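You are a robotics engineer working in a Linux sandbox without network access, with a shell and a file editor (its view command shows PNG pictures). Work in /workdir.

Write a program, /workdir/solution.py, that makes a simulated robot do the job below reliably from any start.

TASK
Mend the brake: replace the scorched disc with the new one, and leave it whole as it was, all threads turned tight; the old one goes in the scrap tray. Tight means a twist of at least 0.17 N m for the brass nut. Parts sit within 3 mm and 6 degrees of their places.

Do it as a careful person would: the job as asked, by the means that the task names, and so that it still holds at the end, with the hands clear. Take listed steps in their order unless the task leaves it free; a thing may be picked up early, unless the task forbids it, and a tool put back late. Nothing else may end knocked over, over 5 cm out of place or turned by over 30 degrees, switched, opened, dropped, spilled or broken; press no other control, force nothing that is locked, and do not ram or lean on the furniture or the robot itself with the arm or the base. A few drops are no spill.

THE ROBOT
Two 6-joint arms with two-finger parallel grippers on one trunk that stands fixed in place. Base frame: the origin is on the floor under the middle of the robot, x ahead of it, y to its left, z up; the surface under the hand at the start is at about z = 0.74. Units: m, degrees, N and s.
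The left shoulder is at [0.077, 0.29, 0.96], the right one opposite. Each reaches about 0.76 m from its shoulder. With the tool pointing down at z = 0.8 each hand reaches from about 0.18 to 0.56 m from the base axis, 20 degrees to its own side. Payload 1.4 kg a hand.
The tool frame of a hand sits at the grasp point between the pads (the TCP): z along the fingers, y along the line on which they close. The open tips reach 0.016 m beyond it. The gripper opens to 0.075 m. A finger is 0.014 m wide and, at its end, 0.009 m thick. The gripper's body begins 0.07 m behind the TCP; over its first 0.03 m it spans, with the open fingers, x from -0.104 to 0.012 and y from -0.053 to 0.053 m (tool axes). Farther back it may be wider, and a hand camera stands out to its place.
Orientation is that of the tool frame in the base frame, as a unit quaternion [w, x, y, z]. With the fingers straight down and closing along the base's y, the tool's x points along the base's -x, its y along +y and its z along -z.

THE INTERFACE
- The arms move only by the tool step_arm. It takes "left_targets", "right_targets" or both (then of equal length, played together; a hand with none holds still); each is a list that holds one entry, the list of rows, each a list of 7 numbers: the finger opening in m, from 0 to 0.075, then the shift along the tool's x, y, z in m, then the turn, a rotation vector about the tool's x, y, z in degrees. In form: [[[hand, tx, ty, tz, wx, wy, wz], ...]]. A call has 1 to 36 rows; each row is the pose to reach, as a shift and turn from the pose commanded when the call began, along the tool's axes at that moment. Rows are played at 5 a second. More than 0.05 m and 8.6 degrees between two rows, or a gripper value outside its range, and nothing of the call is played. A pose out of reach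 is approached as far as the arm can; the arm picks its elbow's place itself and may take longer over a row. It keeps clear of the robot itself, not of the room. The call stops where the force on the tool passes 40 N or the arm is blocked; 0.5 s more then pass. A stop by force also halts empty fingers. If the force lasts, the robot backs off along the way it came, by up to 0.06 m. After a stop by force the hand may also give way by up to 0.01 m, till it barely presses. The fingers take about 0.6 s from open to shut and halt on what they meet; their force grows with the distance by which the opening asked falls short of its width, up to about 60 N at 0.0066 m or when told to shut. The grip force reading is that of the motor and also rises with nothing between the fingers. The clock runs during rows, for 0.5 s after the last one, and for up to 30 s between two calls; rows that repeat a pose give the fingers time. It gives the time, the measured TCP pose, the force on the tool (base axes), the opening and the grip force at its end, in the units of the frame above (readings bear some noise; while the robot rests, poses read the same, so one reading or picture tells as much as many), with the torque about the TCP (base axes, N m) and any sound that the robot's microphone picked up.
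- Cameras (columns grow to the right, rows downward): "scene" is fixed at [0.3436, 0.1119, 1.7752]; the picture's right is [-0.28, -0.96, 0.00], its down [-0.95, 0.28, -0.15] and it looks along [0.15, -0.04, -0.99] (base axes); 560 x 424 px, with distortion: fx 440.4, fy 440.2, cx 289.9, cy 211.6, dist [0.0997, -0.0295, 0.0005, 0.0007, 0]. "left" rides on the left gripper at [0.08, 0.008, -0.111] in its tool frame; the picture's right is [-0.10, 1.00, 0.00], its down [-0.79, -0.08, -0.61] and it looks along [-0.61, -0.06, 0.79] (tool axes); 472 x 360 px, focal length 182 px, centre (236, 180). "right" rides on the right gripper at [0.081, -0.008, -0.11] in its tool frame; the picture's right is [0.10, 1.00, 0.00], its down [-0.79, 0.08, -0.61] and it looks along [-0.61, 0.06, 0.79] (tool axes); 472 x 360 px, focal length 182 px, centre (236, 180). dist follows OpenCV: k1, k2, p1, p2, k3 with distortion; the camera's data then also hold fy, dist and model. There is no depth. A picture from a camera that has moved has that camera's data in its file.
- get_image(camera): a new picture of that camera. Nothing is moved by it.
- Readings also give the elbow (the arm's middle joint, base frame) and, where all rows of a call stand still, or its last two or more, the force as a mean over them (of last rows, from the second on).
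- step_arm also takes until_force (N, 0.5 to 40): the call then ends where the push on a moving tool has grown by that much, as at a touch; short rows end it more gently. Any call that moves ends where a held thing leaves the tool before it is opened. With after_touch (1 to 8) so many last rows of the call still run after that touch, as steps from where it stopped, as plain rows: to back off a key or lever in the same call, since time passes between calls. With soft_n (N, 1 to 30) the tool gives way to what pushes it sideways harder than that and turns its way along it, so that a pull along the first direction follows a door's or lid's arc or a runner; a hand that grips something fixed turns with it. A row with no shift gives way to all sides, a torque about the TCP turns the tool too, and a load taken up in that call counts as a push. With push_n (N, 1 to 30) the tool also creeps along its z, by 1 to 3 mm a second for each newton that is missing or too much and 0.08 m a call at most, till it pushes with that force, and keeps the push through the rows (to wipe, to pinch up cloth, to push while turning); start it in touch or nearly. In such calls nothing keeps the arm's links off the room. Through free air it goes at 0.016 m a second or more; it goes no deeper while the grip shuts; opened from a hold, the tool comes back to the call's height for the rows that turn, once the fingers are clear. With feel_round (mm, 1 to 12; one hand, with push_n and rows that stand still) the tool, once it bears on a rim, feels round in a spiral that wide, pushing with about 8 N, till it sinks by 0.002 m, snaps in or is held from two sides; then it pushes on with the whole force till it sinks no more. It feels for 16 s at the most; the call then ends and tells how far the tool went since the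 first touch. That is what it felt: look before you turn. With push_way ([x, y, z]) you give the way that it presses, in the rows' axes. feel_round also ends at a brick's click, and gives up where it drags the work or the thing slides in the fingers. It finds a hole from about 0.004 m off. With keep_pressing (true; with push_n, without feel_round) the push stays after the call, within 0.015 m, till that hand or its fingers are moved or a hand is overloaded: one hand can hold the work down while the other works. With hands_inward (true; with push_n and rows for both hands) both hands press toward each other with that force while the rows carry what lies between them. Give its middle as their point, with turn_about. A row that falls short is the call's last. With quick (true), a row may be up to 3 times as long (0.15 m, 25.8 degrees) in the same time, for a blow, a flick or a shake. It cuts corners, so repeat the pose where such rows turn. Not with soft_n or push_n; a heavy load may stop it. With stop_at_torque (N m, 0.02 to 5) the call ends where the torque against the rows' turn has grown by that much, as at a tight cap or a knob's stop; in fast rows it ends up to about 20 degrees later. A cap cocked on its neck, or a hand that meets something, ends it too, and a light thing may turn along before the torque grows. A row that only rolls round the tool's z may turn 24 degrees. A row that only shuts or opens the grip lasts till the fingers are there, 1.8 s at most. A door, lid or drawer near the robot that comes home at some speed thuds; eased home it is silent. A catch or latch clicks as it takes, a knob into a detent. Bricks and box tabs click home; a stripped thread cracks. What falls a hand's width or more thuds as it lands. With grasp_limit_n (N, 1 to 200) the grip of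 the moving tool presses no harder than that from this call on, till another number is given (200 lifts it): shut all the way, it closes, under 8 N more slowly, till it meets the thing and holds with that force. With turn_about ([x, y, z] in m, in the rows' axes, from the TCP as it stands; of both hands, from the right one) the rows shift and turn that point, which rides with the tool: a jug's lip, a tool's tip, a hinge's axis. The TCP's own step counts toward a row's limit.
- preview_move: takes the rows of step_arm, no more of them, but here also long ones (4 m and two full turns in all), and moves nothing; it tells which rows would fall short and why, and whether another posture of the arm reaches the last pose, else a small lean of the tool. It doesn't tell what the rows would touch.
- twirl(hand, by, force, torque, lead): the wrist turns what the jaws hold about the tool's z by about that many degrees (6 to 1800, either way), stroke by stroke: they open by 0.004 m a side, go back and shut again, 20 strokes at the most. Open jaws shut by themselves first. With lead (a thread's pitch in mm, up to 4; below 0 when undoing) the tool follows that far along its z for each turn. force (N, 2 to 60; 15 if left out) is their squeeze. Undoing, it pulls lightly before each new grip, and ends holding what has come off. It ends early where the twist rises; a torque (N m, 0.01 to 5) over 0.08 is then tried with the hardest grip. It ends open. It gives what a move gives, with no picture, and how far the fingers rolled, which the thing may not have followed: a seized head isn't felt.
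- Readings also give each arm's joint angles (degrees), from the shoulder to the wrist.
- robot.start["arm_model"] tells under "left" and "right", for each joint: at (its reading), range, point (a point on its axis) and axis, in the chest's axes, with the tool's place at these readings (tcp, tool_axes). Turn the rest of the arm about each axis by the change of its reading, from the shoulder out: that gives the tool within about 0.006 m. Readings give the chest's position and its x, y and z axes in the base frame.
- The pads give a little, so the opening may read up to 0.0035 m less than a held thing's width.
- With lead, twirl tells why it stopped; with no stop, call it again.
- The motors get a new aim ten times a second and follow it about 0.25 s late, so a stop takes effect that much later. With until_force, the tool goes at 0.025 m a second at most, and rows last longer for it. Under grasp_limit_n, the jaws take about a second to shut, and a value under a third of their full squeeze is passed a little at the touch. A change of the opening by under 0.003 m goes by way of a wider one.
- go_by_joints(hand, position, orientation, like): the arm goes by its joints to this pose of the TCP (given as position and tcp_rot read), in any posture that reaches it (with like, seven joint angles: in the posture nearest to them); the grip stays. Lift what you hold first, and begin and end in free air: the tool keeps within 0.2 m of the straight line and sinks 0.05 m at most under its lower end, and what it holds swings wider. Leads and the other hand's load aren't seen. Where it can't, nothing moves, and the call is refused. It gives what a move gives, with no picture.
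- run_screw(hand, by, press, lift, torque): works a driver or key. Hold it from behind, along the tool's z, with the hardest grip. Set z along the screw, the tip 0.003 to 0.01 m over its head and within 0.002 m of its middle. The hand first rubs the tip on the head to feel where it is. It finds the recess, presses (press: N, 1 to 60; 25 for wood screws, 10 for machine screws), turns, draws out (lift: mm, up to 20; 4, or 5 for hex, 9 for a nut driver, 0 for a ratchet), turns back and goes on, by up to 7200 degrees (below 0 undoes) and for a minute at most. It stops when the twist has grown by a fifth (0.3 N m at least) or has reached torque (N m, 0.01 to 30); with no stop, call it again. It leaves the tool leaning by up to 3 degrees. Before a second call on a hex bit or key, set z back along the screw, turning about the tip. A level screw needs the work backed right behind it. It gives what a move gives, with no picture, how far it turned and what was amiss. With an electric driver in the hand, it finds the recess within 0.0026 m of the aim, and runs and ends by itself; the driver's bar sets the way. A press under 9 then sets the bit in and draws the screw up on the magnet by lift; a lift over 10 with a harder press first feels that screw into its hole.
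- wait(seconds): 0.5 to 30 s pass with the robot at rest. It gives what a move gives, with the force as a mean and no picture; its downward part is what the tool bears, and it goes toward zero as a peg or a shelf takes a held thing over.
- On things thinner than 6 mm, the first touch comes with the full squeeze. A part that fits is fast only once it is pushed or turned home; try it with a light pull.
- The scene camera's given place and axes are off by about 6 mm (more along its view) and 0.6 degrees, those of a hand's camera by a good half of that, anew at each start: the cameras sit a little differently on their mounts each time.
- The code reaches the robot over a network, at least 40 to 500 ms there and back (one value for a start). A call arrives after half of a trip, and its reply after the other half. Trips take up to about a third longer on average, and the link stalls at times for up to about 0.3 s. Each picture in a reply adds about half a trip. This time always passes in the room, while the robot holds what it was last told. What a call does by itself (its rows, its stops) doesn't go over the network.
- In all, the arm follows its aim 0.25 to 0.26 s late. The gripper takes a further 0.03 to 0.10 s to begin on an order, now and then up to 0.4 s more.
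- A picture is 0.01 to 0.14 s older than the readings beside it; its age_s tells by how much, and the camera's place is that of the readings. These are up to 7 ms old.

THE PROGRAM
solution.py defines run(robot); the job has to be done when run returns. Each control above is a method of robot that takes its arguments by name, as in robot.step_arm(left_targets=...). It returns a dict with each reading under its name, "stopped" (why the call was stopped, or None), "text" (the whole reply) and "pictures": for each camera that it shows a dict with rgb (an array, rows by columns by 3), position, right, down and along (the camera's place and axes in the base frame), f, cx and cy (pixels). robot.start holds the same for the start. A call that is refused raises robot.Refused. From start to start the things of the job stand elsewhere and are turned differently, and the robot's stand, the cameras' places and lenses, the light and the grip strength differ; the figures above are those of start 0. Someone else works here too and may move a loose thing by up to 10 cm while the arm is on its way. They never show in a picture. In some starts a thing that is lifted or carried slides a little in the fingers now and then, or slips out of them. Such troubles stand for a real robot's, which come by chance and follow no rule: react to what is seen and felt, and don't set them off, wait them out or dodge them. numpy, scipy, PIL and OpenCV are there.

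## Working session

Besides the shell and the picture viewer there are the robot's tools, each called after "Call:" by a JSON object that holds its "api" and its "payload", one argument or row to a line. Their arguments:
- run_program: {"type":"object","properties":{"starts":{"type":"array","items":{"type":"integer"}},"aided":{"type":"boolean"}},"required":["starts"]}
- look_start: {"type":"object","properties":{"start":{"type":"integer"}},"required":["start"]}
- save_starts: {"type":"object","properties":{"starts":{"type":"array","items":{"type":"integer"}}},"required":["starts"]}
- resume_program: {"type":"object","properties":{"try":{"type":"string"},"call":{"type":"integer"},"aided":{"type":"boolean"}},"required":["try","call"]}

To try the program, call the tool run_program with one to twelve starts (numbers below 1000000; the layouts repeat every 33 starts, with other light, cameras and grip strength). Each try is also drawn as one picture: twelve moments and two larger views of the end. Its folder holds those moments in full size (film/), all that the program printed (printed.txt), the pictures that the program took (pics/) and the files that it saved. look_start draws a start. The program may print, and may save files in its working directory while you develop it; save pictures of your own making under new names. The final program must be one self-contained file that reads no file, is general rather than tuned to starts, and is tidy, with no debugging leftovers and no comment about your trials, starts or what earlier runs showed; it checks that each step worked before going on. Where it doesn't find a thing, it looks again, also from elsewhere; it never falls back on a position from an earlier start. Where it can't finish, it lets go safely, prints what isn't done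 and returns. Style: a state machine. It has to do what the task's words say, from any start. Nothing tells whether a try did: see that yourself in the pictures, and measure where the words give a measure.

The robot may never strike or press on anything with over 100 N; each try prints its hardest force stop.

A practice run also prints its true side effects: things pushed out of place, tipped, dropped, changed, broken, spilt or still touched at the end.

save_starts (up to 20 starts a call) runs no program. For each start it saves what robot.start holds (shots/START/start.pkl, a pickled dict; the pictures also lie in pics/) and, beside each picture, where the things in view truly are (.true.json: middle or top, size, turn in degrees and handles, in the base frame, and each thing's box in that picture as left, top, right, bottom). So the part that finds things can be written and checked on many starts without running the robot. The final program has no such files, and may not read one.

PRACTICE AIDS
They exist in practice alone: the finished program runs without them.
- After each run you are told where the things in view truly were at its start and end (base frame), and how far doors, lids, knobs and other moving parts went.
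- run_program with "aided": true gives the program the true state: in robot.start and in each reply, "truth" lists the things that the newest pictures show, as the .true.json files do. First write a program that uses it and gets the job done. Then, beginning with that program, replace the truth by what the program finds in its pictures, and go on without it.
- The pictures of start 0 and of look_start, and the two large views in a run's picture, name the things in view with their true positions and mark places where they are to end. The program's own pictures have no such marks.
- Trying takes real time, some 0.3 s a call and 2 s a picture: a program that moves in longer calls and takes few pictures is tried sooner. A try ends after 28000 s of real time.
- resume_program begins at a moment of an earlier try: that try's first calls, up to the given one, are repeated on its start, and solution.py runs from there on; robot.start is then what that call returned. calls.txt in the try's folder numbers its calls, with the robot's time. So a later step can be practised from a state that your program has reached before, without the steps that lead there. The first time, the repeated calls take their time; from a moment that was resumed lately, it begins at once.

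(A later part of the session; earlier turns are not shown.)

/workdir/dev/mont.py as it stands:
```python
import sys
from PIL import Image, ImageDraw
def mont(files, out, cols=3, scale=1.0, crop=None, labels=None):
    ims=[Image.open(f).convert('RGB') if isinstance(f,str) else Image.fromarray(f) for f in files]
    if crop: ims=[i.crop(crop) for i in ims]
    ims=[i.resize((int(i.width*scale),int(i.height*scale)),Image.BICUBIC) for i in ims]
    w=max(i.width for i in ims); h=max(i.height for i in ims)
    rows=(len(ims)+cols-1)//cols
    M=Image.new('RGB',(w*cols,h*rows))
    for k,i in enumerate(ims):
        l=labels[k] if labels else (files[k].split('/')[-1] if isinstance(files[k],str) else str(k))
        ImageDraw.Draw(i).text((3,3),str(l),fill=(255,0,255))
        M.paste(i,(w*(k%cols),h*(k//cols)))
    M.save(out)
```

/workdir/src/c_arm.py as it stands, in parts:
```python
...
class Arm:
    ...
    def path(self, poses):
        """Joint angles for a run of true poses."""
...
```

```bash
cd /workdir && python3 -c "
import sys,glob; sys.path.insert(0,'dev')
from mont import mont
f=sorted(glob.glob('runs/010_start14/pics/*left.png'))[-12:]
mont(f,'pics/m.png',4,1.0)"
```

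```text
(no output)
```

View /workdir/pics/m.png

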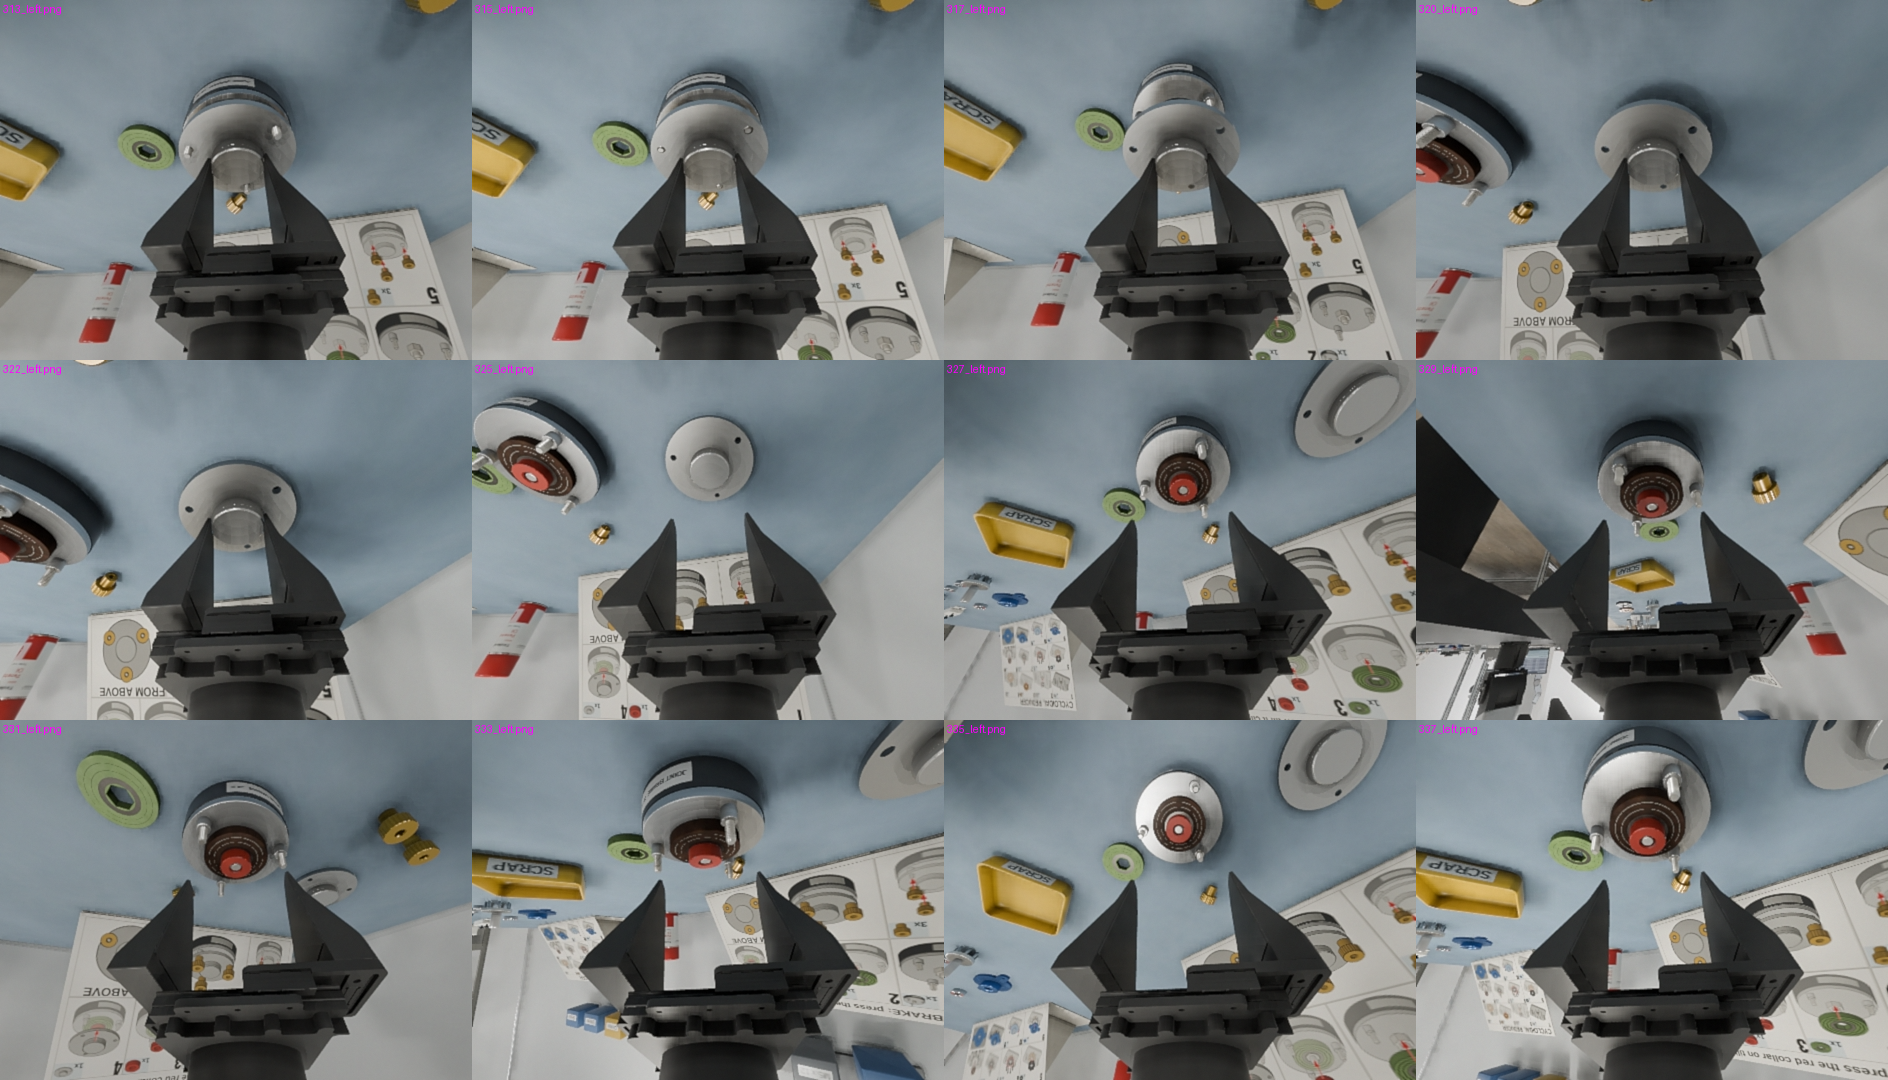

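```bash
cd /workdir; ls; ls src dev; cat src/a_head.py src/b_vision.py
```

```text
__pycache__
dev
pics
runs
shots
solution.py
src
start0
dev:
base.py
base2.py
build.sh
core.py
e1.py
e2.py
e3.py
e4.py
e4b.py
e5.py
e6.py
e7.py
e8.py
e9.py
fit0.py
kin.py
log.py
mock.py
mont.py
ov.py
plot.py
t1.py
t2.py
t3.py
t4.py
t5.py
t6.py
t7.py

src:
a_head.py
b_vision.py
c_arm.py
d_parts.py
"""Mend the joint brake: swap the scorched disc for the new one and close the brake again.

The hand cameras are the measuring tools. The brake's outline, fitted in their pictures, calibrates
the arms; every part is then measured in the fingers before it is set down.
"""
import cv2
import numpy as np
from scipy.optimize import least_squares
from scipy.spatial.transform import Rotation

UP = np.array([0.0, 0.0, 1.0])
TABLE = 0.74


class Trouble(Exception):
    """A step that could not be brought to its end."""


def turn(vector):
    """Rotation matrix of a rotation vector in degrees."""
    return Rotation.from_rotvec(np.asarray(vector, float), degrees=True).as_matrix()


def turn_of(matrix):
    """Rotation vector, in degrees, of a rotation matrix."""
    return Rotation.from_matrix(matrix).as_rotvec(degrees=True)


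def heading(degrees):
    return np.array([np.cos(np.radians(degrees)), np.sin(np.radians(degrees)), 0.0])


def bearing(vector):
    return float(np.degrees(np.arctan2(vector[1], vector[0])))


def wrap(degrees, period=360.0):
    return (degrees + period / 2) % period - period / 2


def norm(vector):
    return float(np.linalg.norm(vector))


def flat(vector):
    return np.array([vector[0], vector[1], 0.0])


def at_height(point, z):
    return np.array([point[0], point[1], z])


def attitude(yaw, pitch):
    """Tool axes: fingers down, leaning by pitch toward yaw, closing level and across yaw."""
    return turn(UP * yaw) @ turn([0, -pitch, 0]) @ np.diag([-1.0, 1.0, -1.0])


class Pose:
    """A place p and axes r (as columns)."""

    def __init__(self, p=(0, 0, 0), r=np.eye(3)):
        self.p, self.r = np.array(p, float), np.array(r, float)

    def __matmul__(self, other):
        return Pose(self.p + self.r @ other.p, self.r @ other.r)

    def inverse(self):
        return Pose(-self.r.T @ self.p, self.r.T)

    def apply(self, points):
        return np.asarray(points) @ self.r.T + self.p

    def shifted(self, shift):
        return Pose(self.p + shift, self.r)

    def nudged(self, step, pivot=None):
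        """Turned by step[3:] (degrees) about the pivot, then shifted by step[:3]."""
        pivot, r = self.p if pivot is None else pivot, turn(step[3:])
        return Pose(pivot + r @ (self.p - pivot) + step[:3], r @ self.r)

    def step_to(self, other):
        return np.r_[other.p - self.p, turn_of(other.r @ self.r.T)]

    def tilt(self):
        return float(np.degrees(np.arccos(np.clip(self.r[2, 2], -1, 1))))


# ---------------------------------------------------------------- seeing

FINGER = np.array([[7, 15.9, -35], [7, 11.7, -25], [7, 7.4, -15], [7, 5.7, -8], [7, 4.3, 0], [7, 2.9, 8],
                   [7, 1.5, 14.3], [7, 0, 14.3], [-5, 0, 14.3], [-12, 0, 7], [-20, 0, -3.2],
                   [-35, 0, -27.3], [-50, 0, -48.2]]) / 1000


def picture_pose(picture):
    return Pose(picture["position"], turn(turn_of(np.array([picture[k] for k in ("right", "down", "along")]).T)))


class Shape:
    """Edges (points with tangents) and the upright solid cylinders (x, y, radius, foot, top) of a thing."""

    def __init__(self, points=np.zeros((0, 3)), tangents=np.zeros((0, 3)), solids=(), walls=()):
        self.points, self.tangents, self.solids, self.walls = points, tangents, list(solids), list(walls)

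    def __add__(self, other):
        return Shape(np.vstack([self.points, other.points]), np.vstack([self.tangents, other.tangents]),
                     self.solids + other.solids, self.walls + other.walls)

    def shifted(self, shift):
        step = np.array([shift[0], shift[1], 0, shift[2], shift[2]])
        return Shape(self.points + shift, self.tangents, [s + step for s in self.solids],
                     [w + step for w in self.walls])

    def hides(self, points, eye):
        """Which of the points lie behind this thing's solids."""
        ray, hidden = eye - points, np.zeros(len(points), bool)
        a, rise = (ray[:, :2] ** 2).sum(1) + 1e-12, np.where(np.abs(ray[:, 2]) < 1e-9, 1e-9, ray[:, 2])
        for x, y, radius, foot, top in self.solids:
            out = points[:, :2] - [x, y]
            b = (out * ray[:, :2]).sum(1)
            k = b * b - a * ((out * out).sum(1) - (radius - 3e-4) ** 2)
            root = np.sqrt(np.maximum(k, 0))
            u, v = (foot + 2e-4 - points[:, 2]) / rise, (top - 2e-4 - points[:, 2]) / rise
            enter = np.maximum(np.maximum((-b - root) / a, np.minimum(u, v)), 0)
            leave = np.minimum(np.minimum((-b + root) / a, np.maximum(u, v)), 1)
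            hidden |= (k > 0) & (leave > enter)
        return hidden

    def outline(self, eye):
        """The edges seen from the eye, with the walls' silhouettes."""
        points, tangents = [self.points], [self.tangents]
        for x, y, radius, foot, top in self.walls:
            out = eye - [x, y, eye[2]]
            half = np.degrees(np.arccos(min(radius / max(norm(out), 1e-6), 1)))
            for z in np.arange(foot + 0.001, top, 0.0018):
                points.append([[x, y, z] + radius * heading(bearing(out) + way * half) for way in (-1, 1)])
                tangents.append([UP, UP])
        points, tangents = np.vstack(points), np.vstack(tangents)
        seen = ~self.hides(points, eye)
        return points[seen], tangents[seen]


def ring(radius, z, gap=0.002):
    angles = np.linspace(0, 2 * np.pi, max(12, int(2 * np.pi * radius / gap)), endpoint=False)
    c, s = np.cos(angles), np.sin(angles)
    return Shape(np.c_[radius * c, radius * s, 0 * c + z], np.c_[-s, c, 0 * c])


def solid(radius, foot, top, wall=False):
    cylinder = np.array([0, 0, radius, foot, top])
    return Shape(solids=[cylinder], walls=[cylinder] if wall else [])


def polyline(corners, gap=0.002):
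    shape = Shape()
    for a, b in zip(corners[:-1], corners[1:]):
        count = max(2, int(norm(b - a) / gap))
        shape += Shape(a + (np.arange(count)[:, None] + 0.5) / count * (b - a),
                       np.tile((b - a) / norm(b - a), (count, 1)))
    return shape


def finger_outlines(opening):
    finger = FINGER + [0, opening / 2, 0]
    return finger, finger * [1, -1, 1]


class View:
    """A picture with its camera."""

    def __init__(self, picture, pose=None):
        self.rgb, self.pose = picture["rgb"], picture_pose(picture) if pose is None else pose
        self.focal = np.array([picture["f"], picture.get("fy", picture["f"])])
        self.centre = np.array([picture["cx"], picture["cy"]]) - 0.5
        self.distortion = np.array(picture.get("dist", np.zeros(5)), float)
        self.lab = cv2.cvtColor(self.rgb.astype(np.float32) / 255, cv2.COLOR_RGB2Lab)
        self.smooth = cv2.GaussianBlur(self.lab * np.float32([1, 1.5, 1.5]), (0, 0), 0.6)
        self.covered = np.zeros(self.rgb.shape[:2], np.uint8)

    def project(self, points, camera=None):
        camera = self.pose if camera is None else camera
        local = (points - camera.p) @ camera.r
        xy = local[..., :2] / np.maximum(local[..., 2:], 1e-3)
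        if self.distortion.any():
            r2 = np.minimum((xy ** 2).sum(-1, keepdims=True), 2.0)
            xy = xy * (1 + self.distortion[0] * r2 + self.distortion[1] * r2 ** 2)
        return xy * self.focal + self.centre

    def on_level(self, pixels, z):
        """Where the pixels' rays meet the height z."""
        xy = bent = (np.asarray(pixels, float) - self.centre) / self.focal
        for _ in range(6):
            r2 = np.minimum((xy ** 2).sum(-1, keepdims=True), 2.0)
            xy = bent / (1 + self.distortion[0] * r2 + self.distortion[1] * r2 ** 2)
        rays = np.concatenate([xy, np.ones_like(xy[..., :1])], -1) @ self.pose.r.T
        return self.pose.p + rays * ((z - self.pose.p[2]) / np.minimum(rays[..., 2:], -1e-3))

    def cover_gripper(self, mount, opening):
        """Mark the pixels that the hand's own fingers and body fill."""
        for finger in finger_outlines(opening):
            root = finger[0] + np.array([0, np.sign(finger[0, 1]) * 0.012, -0.02])
            corners = np.vstack([root, finger, [0.007, finger[-1, 1], -0.07]])
            cv2.fillPoly(self.covered, [np.round(self.project(corners, mount)).astype(np.int32)], 1)
        self.covered[int(self.project(np.array([0.007, 0, -0.056]), mount)[1]):] = 1
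        self.covered = cv2.dilate(self.covered, np.ones((5, 5), np.uint8))

    def shows(self, pixels):
        height, width = self.covered.shape
        u, v = np.round(pixels[..., 0]).astype(int), np.round(pixels[..., 1]).astype(int)
        inside = (u > 2) & (u < width - 3) & (v > 2) & (v < height - 3)
        return inside & (self.covered[v.clip(0, height - 1), u.clip(0, width - 1)] == 0)

    def edges(self, pixels, normals, reach):
        """For each pixel, the offset along its normal of the likeliest edge, and that edge's strength (0 to 1)."""
        along, across = np.arange(-reach - 0.75, reach + 0.76, 0.25), normals[:, ::-1] * [-1, 1]
        profile = 0
        for side in (-0.8, 0, 0.8):
            grid = (pixels[:, None] + along[:, None] * normals[:, None] + side * across[:, None]).astype(np.float32)
            profile = profile + cv2.remap(self.smooth, grid, None, cv2.INTER_CUBIC, borderMode=cv2.BORDER_REPLICATE)
        slope, along = np.linalg.norm(profile[:, 4:] - profile[:, :-4], axis=2) / 3, along[2:-2]
        a, b, c = slope[:, :-2], slope[:, 1:-1], slope[:, 2:]
        score = ((b >= c) & (b > a)) * b / (b + 4) * np.exp(-0.5 * (along[1:-1] / (0.8 * reach)) ** 2)
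        best = np.arange(len(pixels)), score.argmax(1)
        a, b, c = a[best], b[best], c[best]
        offset = along[1:-1][best[1]] + 0.25 * np.clip(0.5 * (a - c) / np.minimum(a - 2 * b + c, -1e-6), -1, 1)
        return offset, (score[best] > 0) * b * b / (b * b + 16)

    def visible(self, shape, camera, others):
        """A shape's edge points in sight, with their pixels and normals; others are (shape, pose in its frame)."""
        points, tangents = shape.outline(camera.p)
        pixels = self.project(points, camera)
        keep = self.shows(pixels)
        for other, pose in others:
            back = pose.inverse()
            keep &= ~other.hides(back.apply(points), back.apply(camera.p))
        points, pixels = points[keep], pixels[keep]
        way = self.project(points + 1e-4 * tangents[keep], camera) - pixels
        return points, pixels, way[:, ::-1] * [1, -1] / (np.linalg.norm(way, axis=1)[:, None] + 1e-12)

    def fit(self, shape, guess, spread, reaches=(4, 3, 2, 1.5, 1.5), pivot=None, others=()):
        """Fit a shape's pose to the edges. Spread is the guess's doubt (m, degrees) along the view's world axes.

        Returns the pose and the share of its outline that lies on edges.
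        """
        spread, x, pose = np.asarray(spread, float), np.zeros(6), guess
        pivot = guess.p if pivot is None else pivot
        tiny = np.r_[1e-5, 1e-5, 1e-5, 0.01, 0.01, 0.01]
        for reach in reaches:
            back = pose.inverse()
            points, pixels, normals = self.visible(shape, back @ self.pose, [(s, back @ p) for s, p in others])
            if len(points) < 12:
                return pose, 0.0
            offset, strength = self.edges(pixels, normals, reach)
            moved = [self.project(guess.nudged(x + step, pivot).apply(points)) for step in np.diag(tiny)]
            slopes = np.stack([((m - pixels) * normals).sum(1) for m in moved], 1) * (spread / tiny)
            step = np.zeros(6)
            for scale in (0.6, 0.35, 0.2, 0.2, 0.2):
                miss = offset - slopes @ step
                weight = strength / (1 + (miss / (scale * reach)) ** 2) / max(0.8, 0.5 * reach) ** 2
                step = np.linalg.solve(slopes.T @ (slopes * weight[:, None]) + np.eye(6),
                                       slopes.T @ (weight * offset) - x / spread)
            x = x + step * spread
            pose = guess.nudged(x, pivot)
        return pose, float(np.mean(strength * np.exp(-0.5 * ((offset - slopes @ step) / 0.5) ** 2)))


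def fit_mount(picture, mount, opening):
    """The camera's true pose on the hand, from the fingers' outline in its picture."""
    view, fingers = View(picture, mount), Shape()
    for finger in finger_outlines(opening):
        fingers += polyline(finger)
    hand, quality = view.fit(fingers, Pose(), [0.0025] * 3 + [0.25] * 3, (9, 8, 6, 5, 4, 3, 2, 1.5), mount.p)
    return hand.inverse() @ mount, quality
```

```bash
cd /workdir; cat src/c_arm.py src/d_parts.py
```

```text
# ---------------------------------------------------------------- the arms

class Link:
    """The robot and its newest readings."""

    def __init__(self, robot):
        self.robot, self.readings, self.text = robot, robot.start, ""

    def call(self, name, **arguments):
        reply = getattr(self.robot, name)(**arguments)
        if "left_position" in reply:
            self.readings, self.text = reply, reply["text"].lower()
        return reply


class Arm:
    """One arm: its kinematics, its calibration, and moves that make up for the joints' friction."""

    JOINTS = [0, 1, 3, 4, 5, 6]
    FRICTION = np.array([0.3, 1.12, 0.85, 0.72, 0.57, 0.53])
    STIFFNESS = np.array([80.0, 80.0, 80.0, 10.0, 10.0, 10.0])
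    SLOWNESS = np.array([0, 0, 0, 0.9, 0.9, 0.9])
    PLAY = np.array([0.15, 0.0, 0.0, 0.0, 0.0, 0.0])

    def __init__(self, link, side):
        start, model = link.robot.start, link.robot.start["arm_model"][side]
        chest = Pose(start["chest position"], np.array(start["chest axes"]).T)
        self.link, self.side = link, side
        self.zero = np.array(model["at"])[self.JOINTS]
        self.limits = np.array(model["range"])[self.JOINTS]
        self.points = chest.apply(np.array(model["point"])[self.JOINTS])
        self.axes = np.array(model["axis"])[self.JOINTS] @ chest.r.T
        self.axes /= np.linalg.norm(self.axes, axis=1)[:, None]
        self.home = chest @ Pose(model["tcp"], turn(turn_of(np.array(model["tool_axes"]).T)))
        self.offsets, self.base, self.local = np.zeros(6), np.zeros(3), np.zeros(3)
        self.play, self.slack = self.PLAY.copy(), np.zeros(6)
        self.opening = 0.075
        self.q = self.read()
        self.command, self.doubt = self.q.copy(), np.full(6, 0.2 ** 2)
        picture = start["pictures"][side]
        mount = self.chain(self.q).inverse() @ picture_pose(picture)
        self.mount = fit_mount(picture, mount, self.width())[0]
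        self.views = []

    def chain(self, q, jacobian=False):
        """The tool's pose at joint angles q, as the motors would read it."""
        r, t, axes, points = np.eye(3), np.zeros(3), [], []
        for axis, point, step in zip(self.axes, self.points, turn(self.axes * (q - self.zero)[:, None])):
            axes.append(r @ axis)
            points.append(r @ point + t)
            t, r = t + r @ (point - step @ point), r @ step
        pose = Pose(t, r) @ self.home
        if not jacobian:
            return pose
        return pose, np.vstack([np.radians(np.cross(axes, pose.p - points)).T, np.transpose(axes)])

    def reading(self, name):
        return np.array(self.link.readings[f"{self.side}_{name}"])

    def width(self):
        return float(self.reading("opening"))

    def read(self):
        """Joint angles, sharpened by the finer reading of the tool's place."""
        q = self.reading("joint angles")[self.JOINTS]
        pose, jacobian = self.chain(q, True)
        j, miss = jacobian[:3], self.reading("position") - pose.p
        return q + j.T @ np.linalg.solve(j @ j.T + np.eye(3) * 2.5e-5, miss)

    def tool(self):
        """Where the tool truly is."""
        return self.chain(self.q + self.offsets - self.slack * self.play).shifted(self.base + self.local)

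    def azimuth(self, point):
        return bearing(point - self.points[0] - self.base)

    def radius(self, point):
        return norm(flat(point - self.points[0] - self.base))

    def look(self):
        picture = self.link.call("get_image", camera=self.side)["pictures"][self.side]
        view = View(picture, self.tool() @ self.mount)
        view.cover_gripper(self.mount, self.width())
        return view

    def solve(self, goal, seed):
        """Joint angles that bring the tool truly to the goal, or None."""
        q, goal = seed + self.offsets, goal.shifted(-self.base - self.local)
        scale = np.array([1, 1, 1, 0.003, 0.003, 0.003])
        for _ in range(40):
            pose, jacobian = self.chain(q, True)
            miss, jacobian = pose.step_to(goal) * scale, jacobian * scale[:, None]
            if norm(miss) < 2e-5:
                q = q - self.offsets
                inside = np.all(q > self.limits[:, 0] + 1) and np.all(q < self.limits[:, 1] - 1)
                return q if inside else None
            step = np.linalg.solve(jacobian.T @ jacobian + 1e-9 * np.eye(6), jacobian.T @ miss)
            q += step / max(1.0, np.abs(step).max() / 15)
            q[2] = max(q[2], 20.0)
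        return None

    def reaches(self, goal, elbow=40.0):
        """Whether the goal can be had with a bent elbow and room to spare in every joint."""
        q = self.solve(goal, np.array([-self.azimuth(goal.p), 40.0, 70.0, 50.0, 90.0, 0.0]))
        return q is not None and q[2] > elbow and bool(np.all(np.abs(q - self.limits.mean(1))
                                                              < np.ptp(self.limits, axis=1) / 2 - 6))

    def path(self, poses):
        """Joint angles for a run of true poses."""
        q, run = self.q, []
        for pose in poses:
            q = self.solve(pose, q)
            if q is None:
                raise Trouble(f"the {self.side} arm does not reach {np.round(pose.p, 3)}")
            run.append(q)
        return run

    def lead(self, run, force=None):
        """Commands for a run of joint angles: each joint is led by its friction, its play and the force wanted."""
        link, slack, commands = self.q - self.slack * self.play, self.slack.copy(), []
        lag = np.clip(self.command - self.q, -self.FRICTION, self.FRICTION)
        for goal in run:
            way = np.where(np.abs(goal - link) > 0.04, np.sign(goal - link), 0.0)
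            link = np.where(way != 0, goal, link)
            slack = np.where(way != 0, way, slack)
            lag = np.where(way != 0, way * self.FRICTION, lag)
            commands.append(link + slack * self.play + lag + self.strain(goal, force))
        return list(commands + np.diff(np.array(run + run[-1:]), axis=0) * self.SLOWNESS)

    def strain(self, q, force):
        """How far the joints' aims must lie beyond q for the tool to push with that force."""
        if force is None:
            return 0.0
        return np.degrees(np.degrees(self.chain(q, True)[1][:3]).T @ force / self.STIFFNESS)

    def send(self, commands, opening, free=True, **options):
        """Play joint commands as rows; returns why the arm was stopped, or None."""
        limit, steps = np.array([0.047, 8.2]) * (2.5 if options.get("quick") else 1), []
        for before, command in zip([self.command] + commands, commands):
            step = self.chain(before).step_to(self.chain(command))
            parts = int(np.ceil(max(norm(step[:3]) / limit[0], norm(step[3:]) / limit[1], 1e-6)))
            steps += [before + (command - before) * k / parts for k in range(1, parts + 1)]
        self.opening, stopped = opening, None
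        while steps and not stopped:
            part, steps = steps[:36], steps[36:]
            origin = self.chain(self.command).inverse()
            rows = [[float(v) for v in (opening, *row.p, *turn_of(row.r))]
                    for row in (origin @ self.chain(command) for command in part)]
            stopped = self.link.call("step_arm", **{self.side + "_targets": [rows]}, **options)["stopped"]
            self.track(part, free and not steps, stopped)
        return stopped

    def track(self, commands, free, stopped):
        """Keep account of the joints' aims and of the side on which their play lies."""
        expected, travel = self.q, np.zeros(6)
        for command in commands:
            step = np.clip(expected, command - self.FRICTION, command + self.FRICTION) - expected
            self.slack = np.clip(self.slack + step / np.maximum(self.play, 0.05), -1, 1)
            travel = np.where(step * travel < 0, 0, travel) + step
            expected = expected + step
        self.q, self.command, self.doubt = self.read(), commands[-1], self.doubt + 0.06 ** 2
        if stopped:
            self.command, self.doubt = self.q.copy(), self.doubt + 0.7 ** 2
        elif free:
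            gain = (np.abs(travel) > 0.8) * self.doubt / (self.doubt + 0.25 ** 2)
            self.doubt = self.doubt * (1 - gain)
            lag = self.command + gain * (self.q - expected) - self.q
            self.command = self.q + np.clip(lag, -1.7 * self.FRICTION, 1.7 * self.FRICTION)

    def yaw(self, pose):
        """The way that a tool pose faces, counted so that the wrist never has to pass its stop."""
        return self.azimuth(pose.p) + wrap(bearing(pose.r[:, 1]) - 90 - self.azimuth(pose.p))

    def line(self, start, goal, pace):
        """Poses on the straight way to the goal."""
        swing = UP * (self.yaw(goal) - self.yaw(start))
        lean = turn_of(turn(-swing) @ goal.r @ start.r.T)
        count = int(np.ceil(max(norm(goal.p - start.p) / pace, np.hypot(norm(swing), norm(lean)) / 7.0, 1e-6)))
        return [Pose(start.p + share * (goal.p - start.p), turn(share * swing) @ turn(share * lean) @ start.r)
                for share in np.arange(1, count + 1) / count]

    def follow(self, poses, opening=None, settle=3, force=None, **options):
        commands = self.lead(self.path(poses), force)
        return self.send(commands + commands[-1:] * settle, self.opening if opening is None else opening, **options)

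    def move(self, *goals, pace=0.025, **options):
        """Go through the goals on straight lines."""
        poses = [self.tool()]
        for goal in goals:
            poses += self.line(poses[-1], goal, pace)
        return self.follow(poses[1:], **options)

    def trim(self, goal, tolerance, tries=3):
        """Correct small errors in free air; heights count half."""
        for _ in range(tries):
            if norm((self.tool().p - goal.p) * [1, 1, 0.5]) < tolerance:
                break
            self.move(goal, settle=2)

    def grip(self, opening, force=None):
        """Open or shut the fingers where they are; returns their width."""
        self.send([self.command], opening, free=False, **({} if force is None else {"grasp_limit_n": force}))
        return self.width()

    def learn(self, seen, anchored=True):
        """Add a measured camera pose to the calibration. Unless anchored, only its height and tilt count."""
        weight = np.ones(6) if anchored else np.array([0, 0, 1.0, 1, 1, 0])
        tool = seen @ self.mount.inverse()
        self.views.append((self.q.copy(), self.slack.copy(), tool, weight))
        self.views = self.views[:8] + self.views[8:][-8:]
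        spread = np.r_[6, 1.5, 1.5, 5, 4, 5, 0.05, 0.05, 0.03, 0.08]
        noise = np.r_[0.0008, 0.0008, 0.0008, 0.25, 0.25, 0.25]
        x, prior = np.r_[self.offsets, self.base, self.play[0]], np.r_[np.zeros(9), self.PLAY[0]]
        for _ in range(3):
            rows, misses = [np.diag(1 / spread)], [(prior - x) / spread]
            for q, slack, pose, weight in self.views:
                model, jacobian = self.chain(q + x[:6] - slack * np.r_[x[9], self.PLAY[1:]], True)
                miss = model.shifted(x[6:9]).step_to(pose) / noise
                trust = weight / np.sqrt(1 + (miss / 3) ** 2)
                rows.append(np.c_[jacobian, np.eye(6)[:, :3], -slack[0] * jacobian[:, 0]] * (trust / noise)[:, None])
                misses.append(miss * trust)
            x = x + np.linalg.lstsq(np.vstack(rows), np.concatenate(misses), rcond=None)[0]
        self.offsets, self.base, self.play[0] = x[:6], x[6:9], np.clip(x[9], 0.05, 0.3)
        self.local = np.zeros(3)
        self.local = UP * (tool.p[2] - self.tool().p[2])


# ---------------------------------------------------------------- the parts (heights from each one's underside)

STUD_CIRCLE, STUD_TOP, PLATE_SEAT, NUT_SEAT, BOSS_TOP = 0.039, 0.053, 0.039, 0.045, 0.057
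THREAD_TURNS, THREAD_PITCH = 6, 0.001
FINGERTIP = np.array([0.0, 0.0, 0.016])

NUT = solid(0.012, 0.014, 0.026, True) + solid(0.007, 0, 0.014) + ring(0.012, 0.026) + ring(0.0033, 0.026)
BODY = solid(0.048, 0, 0.024, True) + solid(0.047, 0.024, 0.03) + ring(0.048, 0, 0.004)
PLATE = (solid(0.047, 0, 0.006) + solid(0.02, 0.006, 0.018) + ring(0.047, 0.006, 0.003) + ring(0.047, 0, 0.004)
         + ring(0.02, 0.018, 0.003))


def stud(index, z=0.0):
    """A point on a stud's axis, in the brake's frame."""
    return STUD_CIRCLE * heading(120 * index) + UP * z


def upright(point, yaw=0.0):
    return Pose(point, turn(UP * yaw))


def pinch(point, yaw, pitch):
    """The tool pose that has the fingers on both sides of the point, their lowest corners level with it."""
    axes = attitude(yaw, pitch)
    return Pose(point + UP * 0.007 * abs(np.sin(np.radians(pitch))) - axes @ FINGERTIP, axes)


def arc(start, end, first, last, pitch, step=7.2):
    """Tool poses that turn about an upright axis from one yaw to another."""
    count = max(1, int(np.ceil(abs(last - first) / step)))
    return [pinch(start + (end - start) * k / count, first + (last - first) * k / count, pitch)
            for k in range(1, count + 1)]
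```

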